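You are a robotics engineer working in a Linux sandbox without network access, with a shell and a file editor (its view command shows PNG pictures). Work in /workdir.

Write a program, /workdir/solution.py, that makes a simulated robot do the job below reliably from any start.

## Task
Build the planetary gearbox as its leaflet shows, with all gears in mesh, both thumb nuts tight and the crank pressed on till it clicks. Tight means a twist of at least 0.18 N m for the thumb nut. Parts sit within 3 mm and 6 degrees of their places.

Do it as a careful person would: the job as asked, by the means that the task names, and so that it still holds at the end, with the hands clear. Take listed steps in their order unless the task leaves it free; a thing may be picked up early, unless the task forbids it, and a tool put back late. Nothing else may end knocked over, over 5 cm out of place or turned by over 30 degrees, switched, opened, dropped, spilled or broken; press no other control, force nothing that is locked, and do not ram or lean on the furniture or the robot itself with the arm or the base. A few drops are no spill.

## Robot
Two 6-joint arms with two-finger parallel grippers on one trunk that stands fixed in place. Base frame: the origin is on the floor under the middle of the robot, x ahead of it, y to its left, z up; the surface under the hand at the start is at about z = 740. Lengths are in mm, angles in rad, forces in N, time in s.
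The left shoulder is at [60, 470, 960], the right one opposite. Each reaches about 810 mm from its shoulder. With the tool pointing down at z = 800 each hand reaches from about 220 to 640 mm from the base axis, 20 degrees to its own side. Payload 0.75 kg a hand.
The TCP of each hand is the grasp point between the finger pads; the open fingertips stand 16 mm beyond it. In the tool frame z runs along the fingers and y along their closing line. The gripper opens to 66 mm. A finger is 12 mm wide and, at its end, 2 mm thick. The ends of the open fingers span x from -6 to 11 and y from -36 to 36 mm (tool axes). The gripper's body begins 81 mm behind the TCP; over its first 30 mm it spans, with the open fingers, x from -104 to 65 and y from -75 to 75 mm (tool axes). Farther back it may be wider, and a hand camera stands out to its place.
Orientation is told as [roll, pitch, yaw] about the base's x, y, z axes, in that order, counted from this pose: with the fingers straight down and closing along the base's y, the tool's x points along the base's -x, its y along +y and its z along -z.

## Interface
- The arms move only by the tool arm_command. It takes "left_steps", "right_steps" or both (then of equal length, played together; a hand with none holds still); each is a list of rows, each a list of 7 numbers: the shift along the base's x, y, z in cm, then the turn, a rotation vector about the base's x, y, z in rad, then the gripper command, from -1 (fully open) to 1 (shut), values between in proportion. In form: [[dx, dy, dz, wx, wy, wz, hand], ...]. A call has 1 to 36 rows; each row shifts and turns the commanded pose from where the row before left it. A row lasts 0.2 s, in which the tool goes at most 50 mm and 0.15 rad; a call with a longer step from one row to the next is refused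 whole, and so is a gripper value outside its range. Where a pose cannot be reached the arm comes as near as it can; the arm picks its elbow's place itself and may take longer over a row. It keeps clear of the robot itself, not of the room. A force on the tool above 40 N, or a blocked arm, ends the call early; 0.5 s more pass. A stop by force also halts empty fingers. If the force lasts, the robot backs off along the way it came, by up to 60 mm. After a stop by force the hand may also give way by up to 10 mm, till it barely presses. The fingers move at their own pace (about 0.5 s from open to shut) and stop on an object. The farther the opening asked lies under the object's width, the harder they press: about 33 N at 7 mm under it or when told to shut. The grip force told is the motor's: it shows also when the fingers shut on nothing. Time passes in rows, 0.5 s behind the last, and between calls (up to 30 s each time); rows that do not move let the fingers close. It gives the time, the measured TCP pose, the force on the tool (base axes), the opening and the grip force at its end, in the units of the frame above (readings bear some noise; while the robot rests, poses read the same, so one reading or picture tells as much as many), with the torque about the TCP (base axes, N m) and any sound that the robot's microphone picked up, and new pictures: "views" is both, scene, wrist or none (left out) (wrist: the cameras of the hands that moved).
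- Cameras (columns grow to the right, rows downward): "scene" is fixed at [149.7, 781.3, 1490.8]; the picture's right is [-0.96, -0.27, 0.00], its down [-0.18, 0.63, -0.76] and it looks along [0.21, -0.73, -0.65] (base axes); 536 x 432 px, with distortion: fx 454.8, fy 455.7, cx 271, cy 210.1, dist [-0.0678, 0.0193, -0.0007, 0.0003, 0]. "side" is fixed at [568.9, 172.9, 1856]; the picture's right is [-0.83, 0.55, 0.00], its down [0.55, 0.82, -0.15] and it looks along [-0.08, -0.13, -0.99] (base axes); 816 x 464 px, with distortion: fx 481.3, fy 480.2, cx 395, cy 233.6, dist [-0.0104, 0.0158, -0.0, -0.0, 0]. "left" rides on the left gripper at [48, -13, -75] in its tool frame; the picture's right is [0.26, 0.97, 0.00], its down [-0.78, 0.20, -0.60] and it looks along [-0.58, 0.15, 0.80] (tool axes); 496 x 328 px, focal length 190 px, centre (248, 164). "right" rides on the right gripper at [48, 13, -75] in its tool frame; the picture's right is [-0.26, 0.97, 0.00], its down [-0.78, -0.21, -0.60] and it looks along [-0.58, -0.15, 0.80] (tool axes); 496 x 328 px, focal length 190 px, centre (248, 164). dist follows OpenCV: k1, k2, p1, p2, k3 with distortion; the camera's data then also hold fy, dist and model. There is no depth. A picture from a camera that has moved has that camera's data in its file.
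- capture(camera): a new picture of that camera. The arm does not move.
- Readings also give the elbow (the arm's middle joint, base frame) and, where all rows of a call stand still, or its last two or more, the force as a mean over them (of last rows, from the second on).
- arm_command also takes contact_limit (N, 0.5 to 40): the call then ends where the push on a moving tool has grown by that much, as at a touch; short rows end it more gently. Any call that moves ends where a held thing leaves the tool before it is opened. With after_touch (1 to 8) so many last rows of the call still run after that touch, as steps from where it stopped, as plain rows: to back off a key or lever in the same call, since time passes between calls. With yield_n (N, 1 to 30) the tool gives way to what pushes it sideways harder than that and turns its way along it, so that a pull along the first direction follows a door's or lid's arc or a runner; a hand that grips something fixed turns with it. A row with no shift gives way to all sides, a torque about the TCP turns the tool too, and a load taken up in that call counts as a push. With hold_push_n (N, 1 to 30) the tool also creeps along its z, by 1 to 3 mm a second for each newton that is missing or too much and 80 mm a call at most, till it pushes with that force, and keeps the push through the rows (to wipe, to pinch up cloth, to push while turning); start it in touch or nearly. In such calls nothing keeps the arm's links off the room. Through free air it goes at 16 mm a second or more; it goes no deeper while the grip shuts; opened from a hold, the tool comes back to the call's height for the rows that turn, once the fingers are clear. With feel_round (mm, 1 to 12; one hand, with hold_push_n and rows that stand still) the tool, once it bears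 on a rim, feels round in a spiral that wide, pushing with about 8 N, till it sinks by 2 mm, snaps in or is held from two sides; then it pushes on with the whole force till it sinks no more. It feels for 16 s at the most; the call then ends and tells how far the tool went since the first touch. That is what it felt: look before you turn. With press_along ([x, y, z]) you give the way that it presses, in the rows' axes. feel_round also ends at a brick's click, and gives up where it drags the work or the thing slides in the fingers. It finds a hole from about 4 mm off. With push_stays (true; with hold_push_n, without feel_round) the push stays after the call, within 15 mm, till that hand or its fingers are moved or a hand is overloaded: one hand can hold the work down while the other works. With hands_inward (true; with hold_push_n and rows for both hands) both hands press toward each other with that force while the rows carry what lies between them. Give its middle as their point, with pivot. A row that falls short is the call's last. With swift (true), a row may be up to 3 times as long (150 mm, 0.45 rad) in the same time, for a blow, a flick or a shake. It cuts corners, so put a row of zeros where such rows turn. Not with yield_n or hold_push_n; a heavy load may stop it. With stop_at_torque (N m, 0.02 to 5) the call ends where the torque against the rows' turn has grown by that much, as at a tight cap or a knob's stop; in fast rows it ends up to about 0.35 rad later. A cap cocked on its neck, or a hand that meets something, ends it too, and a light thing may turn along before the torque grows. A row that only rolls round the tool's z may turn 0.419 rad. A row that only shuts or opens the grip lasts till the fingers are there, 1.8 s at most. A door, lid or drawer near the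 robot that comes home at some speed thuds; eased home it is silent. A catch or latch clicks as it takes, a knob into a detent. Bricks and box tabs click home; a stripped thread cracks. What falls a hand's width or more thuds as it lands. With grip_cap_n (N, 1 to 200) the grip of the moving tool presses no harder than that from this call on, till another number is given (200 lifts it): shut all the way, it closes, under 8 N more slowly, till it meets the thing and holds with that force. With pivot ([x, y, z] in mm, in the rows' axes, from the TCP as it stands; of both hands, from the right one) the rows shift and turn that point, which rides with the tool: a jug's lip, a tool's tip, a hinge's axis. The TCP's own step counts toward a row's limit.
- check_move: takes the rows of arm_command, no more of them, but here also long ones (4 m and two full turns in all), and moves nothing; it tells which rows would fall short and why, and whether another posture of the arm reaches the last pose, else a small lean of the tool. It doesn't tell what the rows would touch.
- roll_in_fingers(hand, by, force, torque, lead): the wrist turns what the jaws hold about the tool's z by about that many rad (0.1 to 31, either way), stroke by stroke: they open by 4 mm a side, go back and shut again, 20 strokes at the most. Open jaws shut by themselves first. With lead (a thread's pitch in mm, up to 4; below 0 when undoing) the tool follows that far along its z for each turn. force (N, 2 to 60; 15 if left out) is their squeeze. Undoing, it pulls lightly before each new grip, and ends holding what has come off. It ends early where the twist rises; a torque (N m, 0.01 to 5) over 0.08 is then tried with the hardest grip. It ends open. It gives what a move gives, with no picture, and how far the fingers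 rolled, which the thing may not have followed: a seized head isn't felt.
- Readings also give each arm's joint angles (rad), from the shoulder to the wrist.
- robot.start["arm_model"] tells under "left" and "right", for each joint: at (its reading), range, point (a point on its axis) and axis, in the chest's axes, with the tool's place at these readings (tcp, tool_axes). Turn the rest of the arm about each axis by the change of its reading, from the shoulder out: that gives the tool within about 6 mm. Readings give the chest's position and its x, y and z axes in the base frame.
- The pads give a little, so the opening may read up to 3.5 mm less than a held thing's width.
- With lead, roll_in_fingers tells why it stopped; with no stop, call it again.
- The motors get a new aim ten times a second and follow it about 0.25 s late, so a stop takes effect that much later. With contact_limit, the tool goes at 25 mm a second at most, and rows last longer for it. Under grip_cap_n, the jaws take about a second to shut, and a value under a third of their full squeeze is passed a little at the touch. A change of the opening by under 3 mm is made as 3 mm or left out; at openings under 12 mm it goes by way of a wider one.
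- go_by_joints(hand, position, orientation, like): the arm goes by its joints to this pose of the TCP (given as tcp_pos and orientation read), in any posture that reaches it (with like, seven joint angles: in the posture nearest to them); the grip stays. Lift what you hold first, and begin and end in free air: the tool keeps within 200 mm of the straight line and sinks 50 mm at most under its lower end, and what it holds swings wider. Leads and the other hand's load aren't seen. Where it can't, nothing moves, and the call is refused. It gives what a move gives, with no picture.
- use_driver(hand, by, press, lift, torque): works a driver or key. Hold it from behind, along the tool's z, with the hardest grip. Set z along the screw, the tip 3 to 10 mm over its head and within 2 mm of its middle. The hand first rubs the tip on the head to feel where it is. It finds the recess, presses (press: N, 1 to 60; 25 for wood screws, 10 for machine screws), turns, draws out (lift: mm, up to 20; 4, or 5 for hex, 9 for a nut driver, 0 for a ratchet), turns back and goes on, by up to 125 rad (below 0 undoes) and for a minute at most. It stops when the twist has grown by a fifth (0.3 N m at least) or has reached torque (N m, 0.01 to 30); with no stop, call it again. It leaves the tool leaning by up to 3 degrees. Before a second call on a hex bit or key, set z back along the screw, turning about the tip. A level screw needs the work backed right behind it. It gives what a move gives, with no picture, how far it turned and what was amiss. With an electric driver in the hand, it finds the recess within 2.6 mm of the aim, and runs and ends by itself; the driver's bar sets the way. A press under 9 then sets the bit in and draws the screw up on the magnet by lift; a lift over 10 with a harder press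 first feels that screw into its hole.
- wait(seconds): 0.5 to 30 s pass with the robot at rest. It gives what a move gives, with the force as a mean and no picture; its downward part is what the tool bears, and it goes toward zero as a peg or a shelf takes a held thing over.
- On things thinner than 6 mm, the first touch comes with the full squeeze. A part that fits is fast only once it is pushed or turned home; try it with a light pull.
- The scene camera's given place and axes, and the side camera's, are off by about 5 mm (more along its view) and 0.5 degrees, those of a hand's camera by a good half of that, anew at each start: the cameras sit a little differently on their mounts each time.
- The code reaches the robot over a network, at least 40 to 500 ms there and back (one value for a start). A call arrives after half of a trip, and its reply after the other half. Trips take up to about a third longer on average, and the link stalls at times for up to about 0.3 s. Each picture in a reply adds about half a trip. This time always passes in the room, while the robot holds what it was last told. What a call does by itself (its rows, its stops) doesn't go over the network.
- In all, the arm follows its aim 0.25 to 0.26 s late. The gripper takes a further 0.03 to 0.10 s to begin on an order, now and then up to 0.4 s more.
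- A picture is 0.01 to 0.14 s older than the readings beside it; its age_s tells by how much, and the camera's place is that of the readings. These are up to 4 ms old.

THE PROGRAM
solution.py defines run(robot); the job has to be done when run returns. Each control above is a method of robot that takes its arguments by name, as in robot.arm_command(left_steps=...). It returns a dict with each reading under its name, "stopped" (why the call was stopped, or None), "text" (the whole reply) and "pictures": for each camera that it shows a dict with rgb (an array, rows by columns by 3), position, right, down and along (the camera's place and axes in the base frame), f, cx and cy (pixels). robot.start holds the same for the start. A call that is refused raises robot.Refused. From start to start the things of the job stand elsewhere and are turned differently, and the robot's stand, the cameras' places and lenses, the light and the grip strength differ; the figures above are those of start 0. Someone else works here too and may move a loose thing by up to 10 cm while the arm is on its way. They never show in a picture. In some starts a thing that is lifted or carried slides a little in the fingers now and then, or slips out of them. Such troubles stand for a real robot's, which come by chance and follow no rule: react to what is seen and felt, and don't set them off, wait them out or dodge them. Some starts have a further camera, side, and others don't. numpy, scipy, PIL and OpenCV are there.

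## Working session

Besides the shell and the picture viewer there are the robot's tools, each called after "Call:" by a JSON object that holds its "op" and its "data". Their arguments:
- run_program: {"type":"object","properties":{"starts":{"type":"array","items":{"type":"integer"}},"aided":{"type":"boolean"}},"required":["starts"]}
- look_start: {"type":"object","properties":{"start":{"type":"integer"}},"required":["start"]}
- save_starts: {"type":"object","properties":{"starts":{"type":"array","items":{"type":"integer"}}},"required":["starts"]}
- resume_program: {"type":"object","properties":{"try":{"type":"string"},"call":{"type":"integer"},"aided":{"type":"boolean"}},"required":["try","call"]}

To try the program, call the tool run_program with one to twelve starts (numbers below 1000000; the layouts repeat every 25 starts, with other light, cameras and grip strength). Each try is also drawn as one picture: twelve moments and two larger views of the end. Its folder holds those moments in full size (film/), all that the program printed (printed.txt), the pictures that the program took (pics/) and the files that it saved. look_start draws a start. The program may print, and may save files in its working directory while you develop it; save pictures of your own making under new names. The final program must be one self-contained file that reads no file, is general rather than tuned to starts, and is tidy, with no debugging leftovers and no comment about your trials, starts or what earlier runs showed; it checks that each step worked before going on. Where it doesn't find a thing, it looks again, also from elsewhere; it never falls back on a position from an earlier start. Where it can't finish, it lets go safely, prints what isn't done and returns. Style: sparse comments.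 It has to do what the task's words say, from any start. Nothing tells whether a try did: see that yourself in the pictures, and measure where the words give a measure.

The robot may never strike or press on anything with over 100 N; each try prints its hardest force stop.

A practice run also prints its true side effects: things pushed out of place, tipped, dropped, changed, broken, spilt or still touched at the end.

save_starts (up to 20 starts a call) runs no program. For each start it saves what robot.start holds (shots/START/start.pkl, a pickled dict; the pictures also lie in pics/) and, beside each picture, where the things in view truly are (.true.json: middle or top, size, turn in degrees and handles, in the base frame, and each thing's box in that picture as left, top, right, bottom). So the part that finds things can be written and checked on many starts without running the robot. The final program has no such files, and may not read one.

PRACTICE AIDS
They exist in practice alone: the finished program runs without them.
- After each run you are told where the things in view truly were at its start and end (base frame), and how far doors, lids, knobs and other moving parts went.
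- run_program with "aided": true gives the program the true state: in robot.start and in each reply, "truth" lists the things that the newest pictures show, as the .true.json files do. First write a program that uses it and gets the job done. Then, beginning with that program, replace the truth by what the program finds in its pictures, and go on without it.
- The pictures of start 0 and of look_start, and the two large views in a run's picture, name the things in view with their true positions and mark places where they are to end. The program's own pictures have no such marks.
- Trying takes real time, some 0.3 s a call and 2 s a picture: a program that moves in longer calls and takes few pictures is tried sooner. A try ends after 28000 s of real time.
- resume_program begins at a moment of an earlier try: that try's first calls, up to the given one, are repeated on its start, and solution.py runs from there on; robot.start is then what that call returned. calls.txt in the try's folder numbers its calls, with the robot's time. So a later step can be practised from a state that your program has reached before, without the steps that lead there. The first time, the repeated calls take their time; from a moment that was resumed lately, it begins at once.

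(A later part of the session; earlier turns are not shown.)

```bash
cd /workdir && cat src/d_vision.py src/e_arm.py
```

```text
# ---------------------------------------------------------------- pictures

def ramp(x, low, high):
    return np.clip((x - low) / (high - low), 0, 1)


def sample(image, uv):
    flat = uv.reshape(len(uv), -1, 2).astype(np.float32)
    out = cv2.remap(image, flat, None, cv2.INTER_LINEAR, borderMode=cv2.BORDER_REPLICATE)
    return out.reshape(uv.shape[:-1] + image.shape[2:])


def slopes(image):
    return np.dstack([cv2.Sobel(image, cv2.CV_32F, 1, 0), cv2.Sobel(image, cv2.CV_32F, 0, 1)]) / 8


class Picture:
    """A picture, white balanced so that the table top reads 1."""

    def __init__(self, shot):
        self.shot, self.arm, self.q = shot, None, None
        self.read = pose(shot["position"], np.c_[shot["right"], shot["down"], shot["along"]])
        self.f, self.centre = shot["f"], np.array([shot["cx"], shot["cy"]]) - 0.5
        self.raw = shot["rgb"].astype(np.float32)
        self.size = np.array(self.raw.shape[1::-1])
        self.free = np.ones(self.raw.shape[:2], np.float32)
        self.balance(self.raw[::3, ::3].reshape(-1, 3))

    def balance(self, pixels):
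        level = pixels.mean(1)
        grey = pixels[(np.ptp(pixels, axis=1) < 0.22 * level) & (level > 75) & (level < 235)]
        self.rgb = self.raw / (np.median(grey, 0) if len(grey) > 100 else np.full(3, 150, np.float32))
        self._paints = {}

    @property
    def eye(self):
        return self.arm.eye(self.q)

    def project(self, Q):
        return Q[..., :2] / np.maximum(Q[..., 2:], 1.0) * self.f + self.centre

    def rays(self, uv):
        uv = (np.asarray(uv, float) - self.centre) / self.f
        return unit(np.concatenate([uv, np.ones(uv.shape[:-1] + (1,))], -1))

    def inside(self, uv, margin=2):
        return ((uv > margin) & (uv < self.size - 1 - margin)).all(-1)

    def hide(self, points):
        uv = self.project(apply(inv(self.eye), points))
        hull = cv2.convexHull(np.clip(uv, -3000, 3000).round().astype(np.int32))
        cv2.fillConvexPoly(self.free, hull, 0)
        cv2.polylines(self.free, [hull], True, 0, 2)

    def paint(self, name):
        """How much each pixel looks like that paint, from 0 to 1."""
        if name not in self._paints:
            r, g, b = cv2.split(cv2.GaussianBlur(self.rgb, (0, 0), 0.6))
            top = np.maximum(np.maximum(r, g), b) + 0.08
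            low = np.minimum(np.minimum(r, g), b)
            hue, tint = (g - b) / np.maximum(r - b, 0.02), (top - 0.08 - low) / top
            self._paints[name] = {
                "yellow": lambda: ramp((r - b) / top, 0.18, 0.38) * ramp(hue, 0.48, 0.6) * ramp(hue, 1.2, 1.05),
                "orange": lambda: ramp((r - b) / top, 0.25, 0.45) * ramp(hue, 0.15, 0.24) * ramp(hue, 0.58, 0.48),
                "red": lambda: ramp((r - g) / top, 0.15, 0.33) * ramp(hue, 0.24, 0.14),
                "green": lambda: ramp((g - r) / top, 0.12, 0.28) * ramp((g - b) / top, 0.08, 0.18),
                "blue": lambda: ramp((b - r) / top, 0.2, 0.38) * ramp((b - g) / top, 0.1, 0.2),
                "black": lambda: ramp(top, 0.9, 0.65) * ramp(tint, 0.4, 0.25),
                "paper": lambda: ramp(low, 1.12, 1.3),
                "table": lambda: ramp(low, 0.5, 0.65) * ramp(low, 1.35, 1.18) * ramp(tint, 0.25, 0.15),
                "metal": lambda: cv2.dilate(ramp(norm(slopes(g), axis=2), 0.012, 0.04), np.ones((3, 3)))
                * ramp(cv2.blur(tint, (5, 5)), 0.26, 0.16) * ramp(cv2.blur(g, (7, 7)), 0.55, 0.7),
            }[name.split()[-1]]().astype(np.float32)
        return self._paints[name]


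class Edges:
    """The places across a model's edges where the picture has an edge."""
    STEP, PEAKS = 0.5, 4

    def __init__(self, pic, T, parts, screens, reach):
        eye, found, whole = inv(T)[:3, 3], [], 1
        for shape, place in parts:
            P, along, out, border = shape.outline(apply(inv(place), eye))
            P, along, out = apply(place, P), along @ place[:3, :3].T, out @ place[:3, :3].T
            Q, whole = apply(T, P), whole + len(P)
            uv = pic.project(Q)
            keep = pic.inside(uv, 3) & (Q[:, 2] > 15)
            if keep.any():
                keep &= sample(pic.free, uv[:, None])[:, 0] > 0.5
            for other, spot in [*parts, *screens]:
                if spot is not place and keep.any():
                    back = inv(spot)
                    keep[keep] = ~other.blocks_rays(apply(back, eye), apply(back, P[keep] + 0.7 * out[keep]))
            if keep.any():
                P, uv = P[keep], uv[keep]
                t = unit(pic.project(apply(T, P + 0.1 * along[keep])) - uv)
                n = t[:, ::-1] * [1, -1]
                n *= np.sign(((pic.project(apply(T, P + 0.1 * out[keep])) - uv) * n).sum(1) + 1e-9)[:, None]
                found.append((P, uv, n, *self._peaks(pic, uv, n, t, reach, shape.paint, border[keep])))
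        self.count = sum(len(f[0]) for f in found)
        self.share = self.count / whole
        if found:
            self.P, self.uv, self.n, self.at, self.power, self.worth = map(np.concatenate, zip(*found))

    def _peaks(self, pic, uv, n, t, reach, paint, border):
        s = np.arange(-reach - 2, reach + 2.1, self.STEP)
        line = uv[:, None] + s[:, None] * n[:, None]
        colour = sum(sample(pic.rgb, line + k * t[:, None]) for k in (-0.7, 0, 0.7)) / 3
        slope = norm(colour[:, 2:] - colour[:, :-2], axis=2) / (2 * self.STEP * np.sqrt(3))
        slope = cv2.GaussianBlur(slope, (5, 1), 0.9)[:, 2:-2]
        power = slope ** 2 / (slope ** 2 + (0.035 * (colour[:, 3:-3].mean(2) + 0.3)) ** 2)
        worth = np.ones(len(uv))
        if paint not in (None, "glossy black"):
            like = sample(pic.paint(paint), line)
            within, beyond = like[:, :-6], like[:, 6:]
            power *= np.where(border[:, None], 0.05 + 0.95 * within * (1 - 0.75 * beyond),
                              0.05 + 0.95 * np.maximum(within, beyond))
            worth[~border] = 0.6
        power *= (sample(pic.free, line[:, 3:-3]) > 0.5) & pic.inside(line[:, 3:-3], 1)
        a, b, c = slope[:, :-2], slope[:, 1:-1], slope[:, 2:]
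        power = power[:, 1:-1] * ((b > a) & (b >= c)) * (0.5 + 0.5 * b / (b.max(1, keepdims=True) + 1e-6))
        at = s[4:-4] + self.STEP * np.clip(0.5 * (a - c) / np.minimum(a - 2 * b + c, -1e-9), -1, 1)
        best = np.argsort(-power, axis=1)[:, :self.PEAKS]
        return np.take_along_axis(at, best, 1), np.take_along_axis(power, best, 1), worth

    def pull(self, pic, T, width):
        """Residuals across the edges at pose T, their weights and their Jacobian."""
        Q = apply(T, self.P)
        gap = self.at - ((pic.project(Q) - self.uv) * self.n).sum(1)[:, None]
        w = self.power * np.exp(-0.5 * (gap / width) ** 2)
        mass = w.sum(1)
        residual = (w * gap).sum(1) / (mass + 1e-9)
        g = np.c_[self.n, -(self.n * Q[:, :2]).sum(1) / Q[:, 2]] * (pic.f / Q[:, 2:]) @ T[:3, :3]
        return residual, self.worth * 1.2 * mass / (mass + 0.2), np.c_[g, np.cross(self.P, g)], w.max(1)


class Fit:
    def __init__(self, T, score=0.0, count=0, share=0.0, info=None):
        self.T, self.score, self.count, self.share = T, score, count, share
        self.info = np.zeros((6, 6)) if info is None else info


def fit_pose(pic, parts, T, spread, screens=(), reaches=(8, 4, 2), prior=None):
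    """Fits rigidly joined (shape, place) parts to a picture. T takes their frame to the
    camera's; spread is its doubt in mm and rad along their axes. The screens, given in
    the camera's frame, only hide."""
    prior = T if prior is None else prior
    stiff = np.diag(np.asarray(spread, float) ** -2.0)
    for reach in reaches:
        edges = Edges(pic, T, parts, [(s, inv(T) @ place) for s, place in screens], reach + 1)
        if edges.count < 12:
            return Fit(T)
        for width in np.maximum(reach * np.array([0.6, 0.6, 0.5, 0.4, 0.3, 0.3]), 0.7):
            r, w, J, near = edges.pull(pic, T, width)
            w = w / (1 + 0.4 * width ** 2)
            info = J.T @ (J * w[:, None])
            T = nudged(T, np.linalg.solve(info + stiff, J.T @ (w * r) + stiff @ offset(T, prior)))
    near = edges.pull(pic, T, 0.9)[3]
    return Fit(T, float(np.average(near, weights=edges.worth)), edges.count, edges.share, info)



# ---------------------------------------------------------------- the hand

OPEN, TIP = 66.0, 16.0
SEEN_AT = np.array([0.0, -0.48, 1.0])


def prism(profile, y0, y1):
    return np.array([[x, y, z] for y in (y0, y1) for x, z in profile], float)


# Convex blocks in the tool's axes; a finger's y counts from its pad.
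FINGER = [np.vstack([prism([(-2.5, 16), (8, 16)], 0, 1.6), prism([(-21.5, -40), (19.5, -40)], 5.3, 25)]),
          prism([(19, -39), (25, -47), (27.6, -52), (27.6, -57), (24, -60.5), (19, -61), (-24, -61), (-21.5, -40)], 6, 25),
          prism([(20, -60), (22, -78), (-24, -78), (-24, -60)], 6, 26)]
BODY = [prism([(-40, -79), (40, -79), (40, -150), (-40, -150)], -76, 76),
        prism([(-104, -81), (-40, -81), (-40, -150), (-110, -150)], -28, 28),
        prism([(38, -70), (66, -78), (70, -130), (38, -130)], -36, 36)]
OUTLINE = np.vstack([(block + [0, OPEN / 2, 0]) * [1, side, 1] for block in FINGER for side in (-1, 1)]
                    + [np.linspace(a, b, 6) for block in BODY for a, b in itertools.combinations(block, 2)])
# The front and the top of the robot's deck, with the margin that the robot keeps from it.
DECK = np.array([161.0, 882.0])
FINGER_PLANES, BODY_PLANES = ([np.unique(ConvexHull(b).equations.round(4), axis=0) for b in part] for part in (FINGER, BODY))


def hand_gap(T, width, points, enough=15.0):
    """How far the points stay from the hand with its tool at T."""
    P = apply(inv(T), points)
    P[:, 1] = np.abs(P[:, 1])
    beside = P[(P[:, 1] < width / 2 + 26 + enough) & (np.abs(P[:, 0]) < 28 + enough) & (P[:, 2] < TIP + enough)] - [0, width / 2, 0]
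    behind = P[P[:, 2] < enough - 70]
    low = apply(T, np.vstack(BODY))[:, 2].min() - TABLE - 10
    return min(low, *((Q @ planes[:, :3].T + planes[:, 3]).max(1).min(initial=enough)
                      for Q, blocks in ((beside, FINGER_PLANES), (behind, BODY_PLANES)) for planes in blocks))


class FingerLines:
    """The long straight edges of the open fingers, as the hand's camera sees them."""
    paint = "black"

    def __init__(self, width):
        rows = []
        for a, b, out in (([8.95, 3.07, 12], [15.5, 16.69, -20], 1), ([-4.07, 0.6, 11], [-18.15, 4.34, -30], -1)):
            for side in (-1, 1):
                P = (np.linspace(a, b, 32) + [0, width / 2, 0]) * [1, side, 1]
                rows.append(np.c_[P, np.tile(np.r_[unit(P[-1] - P[0]), out, 0.5 * out * side, 0], (32, 1))])
        self.rows = np.vstack(rows)

    def outline(self, eye):
        return self.rows[:, :3], self.rows[:, 3:6], self.rows[:, 6:], np.ones(len(self.rows), bool)


# ---------------------------------------------------------------- the arms

class Trouble(Exception):
    pass


class Arm:
    """One arm. Poses are true ones as far as its calibration knows; q are joint readings."""
    LOW = np.array([-2.9, -1.7, 0.4, -2.9, 0.16, -2.98])
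    HIGH = np.array([2.9, 1.21, 2.95, 2.9, 2.12, 2.98])
    PLAY = np.array([5.5, 12.5, 5, 2, 2, 4.5]) * 1e-3
    STIFFNESS = np.array([150, 200, 170, 100, 150, 10])
    # Doubts of the calibration: joint zeros, the shoulder's place, the hand's seat.
    DOUBT = np.r_[np.full(6, 2.5 * DEG), np.full(3, 3.0), np.full(3, 1.5), np.full(3, 0.4 * DEG)]

    def __init__(self, robot, name):
        self.robot, self.name = robot, name
        self.side = -1 if name == "left" else 1
        self.shoulder = np.array([60.0, -470.0 * self.side, 960.0])
        self.errors = np.zeros(len(self.DOUBT))
        self.grip, self.clicked = -1.0, False
        # The held part, its grasp, its pose in the tool's frame as last seen and as gripped, and where it lay.
        self.held = self.grasp = self.carried = self.gripped = self.taken_from = None
        self.take(robot.start)
        self.mount = self.told_mount = inv(self.reading) @ Picture(robot.start["pictures"][name]).read
        self.forget_aim()

    def take(self, reply):
        turn = Rotation.from_euler("xyz", reply[self.name + "_orientation"]).as_matrix()
        self.reading = pose(reply[self.name + "_tcp_pos"], turn @ DOWN)
        self.q = self.joints(self.reading)
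        self.width = reply[self.name + "_gripper_width"]
        self.force = np.array(reply[self.name + "_ft_force"])
        self.twist = -np.dot(reply[self.name + "_ft_torque"], self.reading[:3, 2])
        self.clicked |= any(sound in str(reply.get("heard")) for sound in ("snap", "click"))
        self.reply = reply

    @staticmethod
    def lifted(q):
        """The aim that leaves the joints at q under the arm's own weight."""
        upper, fore = 60 * np.cos(q[1]) + 300 * np.sin(q[1]), 300 * np.sin(q[1] + q[2])
        return q - 1e-3 * np.array([0, 0.065 * (upper + fore) - 9, 0.04 * fore - 4, 0, 0, 0])

    def forget_aim(self, lost=False):
        """After a stop the robot aims at where the arm is, or else the aim is lost till the next free move.
        The lag is each joint's, falling and rising."""
        self.aim, self.lag, self.lost = self.lifted(self.q), np.array([self.PLAY, -self.PLAY]), lost

    def forward(self, q):
        R = rot_z(self.side * q[0]) @ rot_y(q[1])
        p = self.shoulder + R @ [60, 0, 300]
        R = R @ rot_y(q[2])
        wrist = p + 300 * R[:, 2]
        R = R @ rot_z(self.side * q[3]) @ rot_y(q[4]) @ rot_z(self.side * q[5])
        return pose(wrist + 200 * R[:, 2], R)

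    def joints(self, T):
        w = T[:3, 3] - 200 * T[:3, 2] - self.shoulder
        upper, crook = np.hypot(60, 300), np.arctan2(60, 300)
        bend = np.arccos(np.clip((w @ w - upper ** 2 - 300 ** 2) / (600 * upper), -1, 1))
        lift = np.arctan2(norm(w[:2]), w[2]) - np.arctan2(300 * np.sin(bend), upper + 300 * np.cos(bend))
        M = (rot_z(heading(w)) @ rot_y(lift + bend)).T @ T[:3, :3]
        return np.array([self.side * heading(w), lift - crook, bend + crook, self.side * heading(M[:, 2]),
                         np.arccos(np.clip(M[2, 2], -1, 1)), self.side * np.arctan2(M[2, 1], -M[2, 0])])

    def tool_at(self, q, errors=None):
        e = self.errors if errors is None else errors
        return nudged(shifted(self.forward(q + e[:6]), e[6:9]), e[9:15])

    @property
    def tool(self):
        return self.tool_at(self.q)

    def solve(self, T):
        e = self.errors
        return self.joints(shifted(T, -e[6:9]) @ inv(nudged(np.eye(4), e[9:15]))) - e[:6]

    def room(self, T):
        """How far the joints stay from their ends at T, in rad, or the hand from the deck; below zero it is out of reach."""
        q = self.solve(T)
        return min((q - self.LOW).min(), (self.HIGH - q).min(), self.deck_gap(q) / 250 if T[0, 3] < 340 else np.inf)

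    def deck_gap(self, q):
        return (apply(self.forward(q), OUTLINE)[:, ::2] - DECK).max(1).min() - 6

    def too_far(self, T):
        q = self.solve(T)
        return q[1] > self.HIGH[1] or q[2] < self.LOW[2] or q[4] > self.HIGH[4]

    def straight(self, q0, q1, shares):
        p0, p1 = self.forward(q0)[:3, 3], self.forward(q1)[:3, 3]
        return [self.joints(pose(p0 + s * (p1 - p0), self.forward(q0 + s * (q1 - q0))[:3, :3])) for s in shares]

    def path(self, poses, pace):
        """Joint readings row by row, straight from pose to pose and eased at both ends."""
        rows, q0 = [], self.q
        for T in poses:
            q1 = self.solve(T)
            move = offset(self.forward(q0), self.forward(q1))
            n = int(max(norm(move[:3]) / pace, norm(move[3:]) / 0.11, abs(q1[5] - q0[5]) / 0.11)) + 1
            steps = np.r_[0.4, np.ones(n - 1), 0.7, 0.3] if n > 1 else np.ones(1)
            rows += self.straight(q0, q1, np.cumsum(steps) / steps.sum())
            q0 = q1
        return rows

    def go(self, *poses, pace=32.0, free=True, **options):
        """Moves through the poses, aiming beyond each joint's friction. Tells why it stopped, if it did."""
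        aims, last, way = [], self.q, np.zeros(6)
        for q in self.path(poses, pace):
            moves = np.abs(q - last) > 4e-4
            way = np.where(moves, np.sign(q - last), way)
            last = np.where(moves, q, last)
            aims.append(self.lifted(q) - self.lag.mean(0) + way * (self.lag[0] - self.lag[1]) / 2)
        before = self.q
        stopped = self.play(aims, **options)
        if free and not stopped:
            self.learn(way, np.abs(self.q - before).max() > 0.05)
        return stopped

    def learn(self, way, far):
        if far:
            self.lag = 0.4 * self.lag + 0.6 * np.array([self.PLAY, -self.PLAY])
        seen = self.lifted(self.q) - self.aim
        miss = seen - np.select([way < 0, way > 0], self.lag, np.clip(seen, *self.lag[::-1]))
        if self.lost or norm(offset(self.forward(self.q), self.forward(self.q - miss))[:3]) > 25:
            self.aim, self.lost = self.aim + miss, far
            return
        self.lag = self.lag + miss * (0.3 if far else np.where([way < 0, way > 0], 0.45, 0.2)) * (way != 0)
        middle = self.lag.mean(0)
        play = np.clip((self.lag[0] - self.lag[1]) / 2, 0.4 * self.PLAY, 1.8 * self.PLAY)
        self.lag = np.array([middle + play, middle - play])

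    def play(self, aims, still=1, **options):
        rows, A = [], self.forward(self.aim)
        for q in aims:
            B = self.forward(q)
            shift, turn = B[:3, 3] - A[:3, 3], rotvec(B[:3, :3] @ A[:3, :3].T)
            n = int(max(norm(shift) / 48, norm(turn) / 0.145)) + 1
            rows += [[*(shift / n / 10), *(turn / n), self.grip]] * n
            A = B
        rows += [[0, 0, 0, 0, 0, 0, self.grip]] * still
        for k in range(0, len(rows), 36):
            self.take(self.robot.arm_command(**{self.name + "_steps": rows[k:k + 36]}, **options))
            short = next((why for key, why in self.reply.items() if "out of reach" in key), None)
            if self.reply["stopped"] or short:
                self.forget_aim(lost=bool(short))
                return self.reply["stopped"] or short
        self.aim = aims[-1] if aims else self.aim
        return None

    def roll(self, angle, pace=0.144, **options):
        """Turns the tool about its z by the last joint alone."""
        n = int(abs(angle) / pace) + 1
        return self.play([self.aim + np.eye(6)[5] * self.side * angle * k / n for k in range(1, n + 1)], **options)

    def rolled(self, T, angle):
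        """T turned about its z till the last joint stands at that angle."""
        return T @ pose(R=rot_z(angle - self.side * self.solve(T)[5]))

    def rest(self, T=None, push=0.0):
        """Aims so that the arm would rest at T, or where it is, pushing straight down with that force."""
        q = self.q if T is None else self.solve(T)
        lever = np.array([self.forward(q + step)[2, 3] for step in 1e-3 * np.eye(6)]) - self.forward(q)[2, 3]
        return self.play([self.lifted(q) - self.lag.mean(0) - push * lever / self.STIFFNESS], still=2)

    def miss(self, T):
        return T[:3, 3] - self.tool[:3, 3]

    def descend(self, T, across=0.6, height=1.2, tries=7):
        """Comes down to T again and again till it is met, so that the joints bear the way they will go on."""
        for _ in range(tries):
            miss = self.miss(T)
            if norm(miss[:2]) < across and abs(miss[2]) < height and norm(offset(self.tool, T)[3:]) < 0.02:
                break
            stopped = self.go(shifted(T, 9 * UP), T, pace=5)
            if stopped:
                raise Trouble(f"the {self.name} hand was stopped: {stopped}")

    def set_opening(self, width):
        self.grip = float(np.clip(1 - 2 * width / OPEN, -1, 1))

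    def open_to(self, width, **options):
        self.set_opening(width)
        return self.play([], still=3, **options)

    def look(self):
        return self.view(self.robot.capture(camera=self.name)["pictures"][self.name])

    def view(self, shot):
        """A picture of the hand's camera, with its place and with the fingers masked."""
        pic = Picture(shot)
        pic.arm, pic.q = self, self.joints(pic.read @ inv(self.told_mount))
        hidden = np.zeros(pic.free.shape, np.uint8)
        for side in (-1, 1):
            for block, margin in zip(FINGER, (4, 9, 12)):
                uv = pic.project(apply(inv(self.mount), (block + [0, self.width / 2, 0]) * [1, side, 1]))
                hull = cv2.convexHull(np.clip(uv, -3000, 3000).round().astype(np.int32))
                cv2.fillConvexPoly(hidden, hull, 1)
                cv2.polylines(hidden, [hull], True, 1, margin)
        pic.free = 1 - hidden.astype(np.float32)
        v, u = np.nonzero(pic.free[::4, ::4])
        eye = pic.eye
        rays = pic.rays(4 * np.c_[u, v]) @ eye[:3, :3].T
        x = eye[0, 3] + rays[:, 0] * (eye[2, 3] - TABLE) / np.maximum(-rays[:, 2], 1e-3)
        near = (x > 250) & (x < 660)
        if near.sum() > 400:
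            pic.balance(pic.raw[4 * v[near], 4 * u[near]])
        return pic

    def eye(self, q, errors=None):
        return self.tool_at(q, errors) @ self.mount

    def find_mount(self, shots):
        """Where the camera sits, from how the open fingers show in its pictures."""
        lines, told = [(FingerLines(self.width), np.eye(4))], inv(self.told_mount)
        spread, found = [3, 3, 3, 0.001, 0.001, 0.001], []
        for shot in shots:
            pic = Picture(shot)
            fits = [fit_pose(pic, lines, nudged(told, [x, y, 0, 0, 0, 0]), spread, reaches=(10, 5, 2), prior=told)
                    for x, y in ((0, 0), (4, 0), (-4, 0), (0, 4), (0, -4))]
            best = max(fits, key=lambda fit: fit.score)
            if best.score > 0.55:
                found.append(offset(told, best.T))
        if found:
            self.mount = inv(nudged(told, np.median(found, 0)))

    def viewpoint(self, point, distance, turn=0.0, lean=0.0):
        """A tool pose within reach that shows the point clear of the fingers, or None."""
        out = heading(point - self.shoulder)
        for tilt in np.arange(lean, 56 * DEG, 5 * DEG):
            R = rot_z(out) @ rot_y(-tilt) @ rot_z(turn - out) @ DOWN
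            T = pose(point - R @ apply(self.mount, distance * unit(SEEN_AT)), R)
            if self.room(T) > 0.05:
                return T
        return None
```

```bash
cd /workdir && cat src/g_bench.py
```

```text
# ---------------------------------------------------------------- the bench

LEANS = (0, 12, -12, 22, -22, 29, -29, 35, -35, 40, -40, 44, -44, -48)


class Part:
    """A part with its pose T. Once it is built in, seat is its pose on the base."""

    def __init__(self, name, footing, rest=0):
        self.name, self.shape, self.seat, self.done = name, SHAPES[name], None, name == "base"
        self.lay(footing, rest)

    def lay(self, footing, rest):
        self.T, self.rest = footing @ RESTS[self.name][rest], rest

    @property
    def footing(self):
        return self.T @ inv(RESTS[self.name][self.rest])

    @property
    def middle(self):
        return apply(self.T, (self.shape.low + self.shape.high) / 2)

    @property
    def points(self):
        return apply(self.T, self.shape.skin)

    def hide_in(self, pic):
        """Masks the part in the picture; the base's plate, post and studs one by one."""
        x, _, z = self.shape.skin.T
        piece = np.where(z > 11, (x / STUD_X).round(), 2) * (self.name == "base")
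        for k in np.unique(piece):
            pic.hide(self.points[piece == k])


def holds(name, rest):
    """Where the fingertips can take a part: their middle, the closing direction and the width."""
    if name == "ring":
        return [(polar(48.6, a) + 5 * UP, a, 11.5) for a in np.arange(5, 360, 10) * DEG if abs(np.sin(a)) > 0.7]
    if name in CARRIERS:
        back, height = (23.7, 4) if name == "green" else (17.1, 9.5)
        return [(polar((37.3 - back) / 2, a) + height * UP, a, 37.3 + back) for a in np.arange(3) * 2 * PI / 3]
    if name == "bridge":
        return [(np.array([x, 0, 1.5]), PI / 2, 36.0) for x in (0, -20, 20)]
    if name == "crank" and rest:
        side = RESTS[name][rest][1, 2]
        return [(np.array([15.1, 5 * side, 3]), 0.0, 54.0), (np.array([0, 6 * side, 4]), PI / 2, 12.0)]
    if name == "crank":
        return [(np.array([0, 0, 3.5]), PI / 2, 24.0)]
    height, width = dict(base=(40, 10), bearing=(1.5, 24), planet=(7, 33), sun=(16.5, 18), nut=(4, 25))[name]
    return [(height * UP, a, width) for a in np.arange(15, 180, 30 if name == "planet" else 15) * DEG]


def spare_holds(name):
    """Holds that are only good for moving a part on the table: a carrier's pins."""
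    pins = PINS if name in CARRIERS else ()
    return [(pin + (SHAPES[name].high[2] - 10) * UP, a, 10.0) for pin in pins for a in np.arange(0, 180, 20) * DEG]


class Grasp:
    """A way to hold a part; T is the tool's pose in the part's frame."""

    def __init__(self, arm, part, middle, closing, width, lean):
        rise = 4 * np.cos(lean) + 5.25 * abs(np.sin(lean))
        pads = pose(middle + rise * UP, rot_z(closing - PI / 2) @ DOWN @ rot_y(lean))
        self.T = inv(RESTS[part.name][part.rest]) @ pads @ pose([0 if part.name == "nut" and not lean else -2.6, 0, 4 - TIP])
        self.arm, self.width, self.lean, self.cost = arm, width, lean, 0.0
        self.opening = min(width + 14, OPEN)


class Bench:
    """What is on the table, and how to look at it, pick it up and put it down."""

    def __init__(self, robot):
        self.robot = robot
        self.arms = [Arm(robot, name) for name in ("left", "right")]
        self.parts, self.groups, self.leaflet = [], [], np.zeros((0, 3))
        self.active, self.put_area, self.sweeps = None, None, 0
        # The part that was last taken to the gearbox, its grasp, its seat and the tool's pose on the base.
        self.latest = None
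        # Where a close look didn't show the part that was sought: its name and place.
        self.empty_spots = []

    def named(self, name):
        return [part for part in self.parts if part.name == name]

    @property
    def base(self):
        bases = self.named("base")
        if not bases:
            raise Trouble("the base wasn't found")
        return bases[0]

    def built(self, name=None):
        return [part for part in self.parts if part.seat is not None and name in (None, part.name)]

    def loose(self, name=None):
        return [part for part in self.parts if part.seat is None and part.name != "base" and name in (None, part.name)]

    def obstacles(self, near, without=(), within=190.0):
        points = np.vstack([self.leaflet] + [part.points for part in self.parts if part not in without])
        return points[norm(points[:, :2] - near[:2], axis=1) < within]

    def screens(self, near, without=()):
        return [(p.shape, p.T) for p in self.parts if p not in without and norm(p.middle - near) < 130]

    # ------------------------------------------------ getting about

    def use(self, arm):
        """Only one arm works at a time; the other waits at its side."""
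        if self.active not in (None, arm):
            self.park(self.active)
        self.active = arm

    def park(self, arm):
        self.travel(arm, pose([300, -450 * arm.side, 940], DOWN))

    def aloft(self, arm, T, height):
        T = shifted(T, UP * max(height - T[2, 3], 0))
        for _ in range(40):
            if not arm.too_far(T) and T[0, 3] < 610:
                break
            T = shifted(T, 6 * unit((arm.shoulder - T[:3, 3]) * [1, 1, 0]))
        return T

    def travel(self, arm, T, **options):
        """Goes to T over everything on the way."""
        a, b = arm.tool[:3, 3], T[:3, 3]
        hang, spread = TIP + 4, 60.0
        if arm.held:
            hang = max(hang, a[2] - apply(arm.tool @ arm.carried, arm.held.shape.skin)[:, 2].min())
            spread = max(spread, norm(apply(arm.carried, arm.held.shape.skin)[:, :2], axis=1).max())
        points = np.vstack([p.points for p in self.parts if p is not arm.held] + [[*a[:2], TABLE + 25]])
        along = np.clip((points - a)[:, :2] @ (b - a)[:2] / max(norm((b - a)[:2]) ** 2, 1), 0, 1)
        beside = norm((points - a - along[:, None] * (b - a))[:, :2], axis=1)
        height = points[beside < spread + 60, 2].max() + hang + 14
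        for _ in range(6):
            start, end = (arm.solve(self.aloft(arm, U, height)) for U in (arm.tool, T))
            way = [(q, arm.tool_at(q)) for q in arm.straight(start, end, np.linspace(0, 1, 14)[1:-1])]
            if all(arm.deck_gap(q) > 6 and hand_gap(U, OPEN, self.obstacles(U[:3, 3], [arm.held])) > 6 for q, U in way):
                break
            height += 15
        stopped = arm.go(self.aloft(arm, arm.tool, height), self.aloft(arm, T, height), T, **options)
        if stopped:
            raise Trouble(f"the {arm.name} arm was stopped on its way: {stopped}")

    # ------------------------------------------------ looking

    def scan(self, arm, points, distance=270.0):
        self.use(arm)
        arm.set_opening(OPEN)
        pics = []
        for k, point in enumerate(points):
            T = arm.viewpoint(point, distance, arm.side * (0.6 if k % 2 else 0.16), max(point[0] - 480, 0) * 0.002)
            if T is not None:
                self.travel(arm, T)
                pics.append(arm.look())
        return pics

    def sweep(self):
        pics, shift = [], (0, 45, -45)[self.sweeps % 3]
        self.sweeps += 1
        for arm in self.arms:
            rows = [(x, 410) for x in range(290, 700, 100)] + [(x, 90) for x in range(690, 200, -100)]
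            pics += self.scan(arm, [np.array([x - abs(shift) / 2, shift - arm.side * y - 20, TABLE]) for x, y in rows])
        return pics

    def survey(self):
        """Finds all parts, the leaflet and the usable table, and calibrates the arms on the parts."""
        for arm in self.arms:
            self.use(arm)
            arm.open_to(OPEN)
            self.park(arm)
            arm.find_mount([self.robot.start["pictures"][arm.name], arm.look().shot])
        pics = self.search(calibrated=False)
        ys = np.vstack([self.base.points] + [part.points for part in self.parts])[:, 1]
        self.put_area = np.array([[max(find_edge(pics), 245), ys.min() - 10], [640, ys.max() + 10]])
        sheet = find_leaflet(pics)
        ys = np.arange(-LEAFLET_HALF - 8, LEAFLET_HALF + 9, 8) if sheet is not None else np.arange(-400, 401, 8)
        face = [[0.55 * z - 3, y, z] for y in ys for z in np.arange(0, 270, 12)]
        self.leaflet = apply(flat_pose(680, 0) if sheet is None else sheet, face)

    def search(self, calibrated=True):
        """Looks all over the table for the parts that aren't built in, from new places while some are missing.
        Bare metal is sought last, with all else masked."""
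        built = self.built() if len(self.built()) > 1 else []
        done = [part for part in built if part.done]
        wanted = {name: n - sum(part.name == name for part in done) for name, n in COUNT.items()}
        plain, metal = ([name for name in wanted if wanted[name] and (name in METAL) == bare] for bare in (False, True))
        pics, sightings = [], []
        for empty in (self.empty_spots, self.empty_spots, []):
            new = self.sweep()
            if not pics and not calibrated:
                rough = [seen for pic in new for seen in detect(pic, plain, 10)]
                for gate in (35, 18):
                    calibrate(self.arms, choose(gather(rough, gate), wanted))
            pics += new
            masked, known = [pic.arm.view(pic.shot) for pic in new], built
            for names in (plain, metal):
                for pic, part in itertools.product(masked, known):
                    part.hide_in(pic)
                sightings += [seen for pic in masked for seen in detect(pic, names, 3)]
                likely = [s for s in sightings if all(s.name != name or norm(s.spot - spot) > 15 for name, spot in empty)]
                groups = choose(gather(likely, 14), wanted)
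                found = [Part(g[0].name, footing, g[0].rest) for g, footing in zip(groups, calibrate(self.arms, groups + self.groups))]
                known = [part for part in found if part.name not in METAL]
            if len(groups) == sum(wanted.values()):
                break
        self.parts = done + found
        self.groups += groups
        return pics

    def inspect(self, arm, part, doubt=2.0):
        """Looks for a loose part where it is thought to be, and notes where it is."""
        pic, screens = arm.look(), self.screens(part.middle, [part])
        doubt = 0.25 if part.name == "bearing" else doubt
        seen = max((sight(pic, part.name, part.footing, part.rest, doubt, reaches, screens) for reaches in ((3, 2), (8, 4, 2))),
                   key=lambda s: s.fit.score)
        if seen.fit.score < 0.42 or seen.fit.share < 0.3:
            return None
        part.lay(seen.T, seen.rest)
        return seen

    # ------------------------------------------------ picking and putting

    def reach_cost(self, arm, T, opening, others, rise=45.0, least=1.5):
        """How awkward it is to bring the hand down to T; infinite where it can't be done."""
        room = min(arm.room(T), arm.room(shifted(T, rise * UP)))
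        gap = min(hand_gap(T, opening, others), hand_gap(shifted(T, 45 * UP), OPEN, others)) if room > 0.02 else 0
        return 12 / (gap + 1.5 - least) + 0.1 / room + 0.3 * abs(arm.solve(T)[5]) if gap > least else np.inf

    def grasps(self, part, leans=(0,)):
        """The feasible grasps of a loose part, the best first."""
        others, own, found = self.obstacles(part.middle, [part]), part.points, []
        places = holds(part.name, part.rest) + (spare_holds(part.name) if leans == LEANS else [])
        for arm, (middle, closing, width), flip, lean in itertools.product(self.arms, places, (0, PI), leans):
            grasp = Grasp(arm, part, middle, closing + flip, width, lean * DEG)
            T = part.T @ grasp.T
            grasp.cost = self.reach_cost(arm, T, grasp.opening, others) + abs(lean) / 15 + 0.04 * norm(middle[:2])
            if grasp.cost < np.inf and hand_gap(T, grasp.opening, own) > 0.5:
                found.append(grasp)
        return sorted(found, key=lambda grasp: grasp.cost)

    def pick(self, part, grasp):
        """Closes the fingers on the part."""
        arm, planned = grasp.arm, part.T
        self.use(arm)
        arm.set_opening(OPEN)
        self.travel(arm, shifted(part.T @ grasp.T, 45 * UP))
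        seen = [self.inspect(arm, part)]
        self.empty_spots += [] if seen[0] else [(part.name, planned[:2, 3])]
        if not seen[0] or norm(offset(planned, part.T)[:3]) > 15:
            raise Trouble(f"the {part.name} isn't where it was")
        arm.set_opening(grasp.opening)
        for k, height in enumerate((16, 0, 0)):
            target = shifted(self.levelled(part, planned) @ grasp.T, height * UP)
            if k == 2 and norm(arm.miss(target)[:2]) < 1.8:
                break
            arm.descend(target, *((0.8, 1.0) if height == 0 else (1.2, 2.5)))
            seen.append(self.inspect(arm, part, 1.0))
        if part.name != "bearing":
            self.groups.append([s for s in seen if s])
        arm.taken_from = self.levelled(part, planned)
        self.close_on(part, grasp)
        arm.carried = arm.gripped = inv(arm.tool) @ arm.taken_from
        arm.carried[1, 3] = inv(grasp.T)[1, 3]

    def close_on(self, part, grasp):
        """Shuts the fingers, and once more a little higher if they catch something wider."""
        arm = grasp.arm
        arm.open_to(0)
        if arm.width > grasp.width + 5:
            arm.open_to(grasp.opening)
            arm.descend(shifted(arm.tool, 1.6 * UP), 0.8, 0.6)
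            arm.open_to(0)
        if abs(arm.width - grasp.width) > 5:
            self.let_go(arm, grasp.opening)
            raise Trouble(f"the {part.name} wasn't gripped")
        arm.held, arm.grasp = part, grasp

    def levelled(self, part, like):
        """The part's pose, lying flat and turned as much like the given pose as its symmetry allows."""
        footing, rest = part.footing, RESTS[part.name][part.rest]
        yaw = yaw_of(like @ inv(rest))
        yaw += wrap(yaw_of(footing) - yaw, PERIOD[part.name] or 1e-9)
        return flat_pose(*footing[:3, 3], yaw) @ rest

    def let_go(self, arm, opening, rise=45.0):
        """Opens the fingers, from higher up if they are hemmed in, and lifts the hand."""
        arm.rest()
        for _ in range(3):
            arm.open_to(opening)
            if arm.width > opening - 2.5:
                break
            arm.open_to(0)
            arm.go(shifted(arm.tool, 3.5 * UP), free=False)
        arm.held = None
        arm.go(self.aloft(arm, arm.tool, arm.tool[2, 3] + rise), pace=15)

    def check_hold(self, arm, pic):
        """Refits the held part in the fingers, where it may have slid or swung."""
        part, pads = arm.held, pose([2.6, 0, TIP - 4])
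        if arm.width < 3:
            arm.held = None
            raise Trouble(f"the {part.name} slipped out of the fingers")
        held, T = [(part.shape, inv(pads) @ arm.gripped)], inv(arm.mount) @ pads
        fit = fit_pose(pic, held, T, [1, 1, 1, 0.01, 0.01, 0.04], reaches=(5, 3, 2))
        slid = max((fit_pose(pic, held, nudged(T, [x, 0, z, 0, swing, 0]), [4, 1, 4, 0.02, 0.15, 0.05], prior=T)
                    for x, z, swing in ((0, 0, 0), (-3, 0, 0), (3, 0, 0), (0, 4, 0), (0, 0, 0.2), (0, 0, -0.2))), key=lambda f: f.score)
        if slid.score > max(fit.score + 0.1, 0.4):
            arm.carried = arm.gripped = arm.mount @ slid.T @ held[0][1]
        elif fit.score > 0.3:
            arm.carried = arm.mount @ fit.T @ held[0][1]
        part.T = arm.tool @ arm.carried

    def lower(self, arm, T):
        """Lowers the tool to T in short steps, and tells how far above it something stopped it."""
        while True:
            height = max(-arm.miss(T)[2] - 8, -2.5)
            arm.go(shifted(T, height * UP), pace=4, free=False)
            if height < -2 or -arm.miss(T)[2] > height + 4.5:
                return -arm.miss(T)[2]

    def put(self, arm, T):
        """Puts the held part down on the table, at the pose T unless it has slid in the fingers."""
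        part, tool = arm.held, T @ arm.grasp.T
        self.travel(arm, shifted(tool, 25 * UP))
        self.check_hold(arm, arm.look())
        lowest = min(apply(tool @ arm.carried, part.shape.skin)[:, 2].min(), apply(tool, [2.6, 0, TIP])[2])
        if self.lower(arm, shifted(tool, (TABLE - lowest) * UP)) > 12:
            raise Trouble(f"the {part.name} can't be put down there")
        part.T = arm.tool @ arm.carried
        self.let_go(arm, arm.grasp.opening)

    def spots(self, part, keep_out, rest, takers):
        """Footings at which the part would lie clear of everything and near one of these arms, and their costs."""
        free = np.zeros(((AREA[1] - AREA[0]) / GRID).astype(int), np.uint8)

        def cell(P):
            return tuple(np.moveaxis(np.clip(((P[..., :2] - AREA[0]) / GRID).astype(int), 0, np.array(free.shape) - 1), -1, 0))
        (x0, x1), (y0, y1) = cell(self.put_area)
        free[x0:x1, y0:y1] = 1
        for P in [self.leaflet[self.leaflet[:, 2] < TABLE + 130], *keep_out] + [p.points for p in self.parts if p is not part]:
            cv2.fillConvexPoly(free, cv2.convexHull(np.int32(np.c_[cell(P)[::-1]])), 0)
        away = cv2.distanceTransform(free, cv2.DIST_L2, 3) * GRID
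        outline = apply(RESTS[part.name][rest], part.shape.skin) * [1, 1, 0]
        outline = outline[np.unique((outline / 8).round(), axis=0, return_index=True)[1]]
        grid = np.array(list(itertools.product(*(np.arange(a, b, 15) for a, b in self.put_area.T))))
        far = np.min([norm(grid - arm.shoulder[:2], axis=1) for arm in takers], 0)
        effort = norm(grid - part.T[:2, 3], axis=1) / 300 + np.maximum(far - 530, 0) / 25
        found = []
        for yaw in yaw_of(part.footing) + np.arange(0, 360, 20) * DEG:
            clear = away[cell(grid[:, None] + (outline @ rot_z(yaw).T)[:, :2])].min(1)
            cost = effort + 40 / np.clip(clear, 1, 45) + 0.3 * abs(wrap(yaw - yaw_of(part.footing)))
            found += [(cost[k], flat_pose(*grid[k], yaw=yaw)) for k in np.flatnonzero((clear > 14) & (far < 610))]
        found.sort(key=lambda pair: pair[0])
        return np.reshape([footing for _, footing in found], (-1, 4, 4)), [cost for cost, _ in found]

    def plan_move(self, part, grasps, serves, takers, keep_out=(), tips=()):
        """A grasp and a pose to put the part down in, if possible one that serves what comes next.
        With tips it is to stand up there, short of upright by one of these angles."""
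        rest, plans = 0 if tips else part.rest, []
        footings, costs = self.spots(part, keep_out, rest, takers)
        for grasp in {(g.arm, g.lean): g for g in grasps[::-1]}.values():
            arm = grasp.arm
            for extra, way in [(5 * abs(tip), self.tipped(part, grasp, tip)) for tip in tips] or [(0, RESTS[part.name][rest])]:
                tools, taken = footings @ way @ grasp.T, []
                near = np.flatnonzero(norm(tools[:, :3, 3] - 200 * tools[:, :3, 2] - arm.shoulder, axis=1) < 600)
                for k in np.r_[near[:60], near[60::len(near) // 100 + 1]]:
                    T = tools[k]
                    if len(taken) < 4 and all(norm(T - U) > 25 for U in taken) and arm.room(T) > 0.02:
                        cost = self.reach_cost(arm, T, grasp.opening, self.obstacles(T[:3, 3], [part]))
                        if cost < np.inf:
                            plans.append((grasp.cost + costs[k] + extra + cost, grasp, footings[k], footings[k] @ way))
                            taken.append(T)
        if not plans:
            raise Trouble(f"there is no way to move the {part.name}")
        plans.sort(key=lambda plan: plan[0])
        was = part.T, part.rest
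        for _, grasp, footing, T in plans[:40] + plans[:1]:
            part.lay(footing, rest)
            if serves(part):
                break
        part.T, part.rest = was
        return grasp, T

    @staticmethod
    def tipped(part, grasp, tip):
        """The part's pose over its footing when it is tipped about its x and rests on an edge or a fingertip."""
        T = pose(R=rot([tip, 0, 0]))
        lowest = np.vstack([part.shape.skin, apply(grasp.T, [[-2.5, 0, TIP], [8, 0, TIP]])])
        return shifted(T, -UP * apply(T, lowest)[:, 2].min())

    def move_aside(self, part, serves, takers, keep_out=()):
        grasp, T = self.plan_move(part, self.grasps(part, LEANS), serves, takers, keep_out)
        self.pick(part, grasp)
        self.put(grasp.arm, T)
        part.lay(on_table(part.footing), part.rest)
        self.inspect(grasp.arm, part)
```

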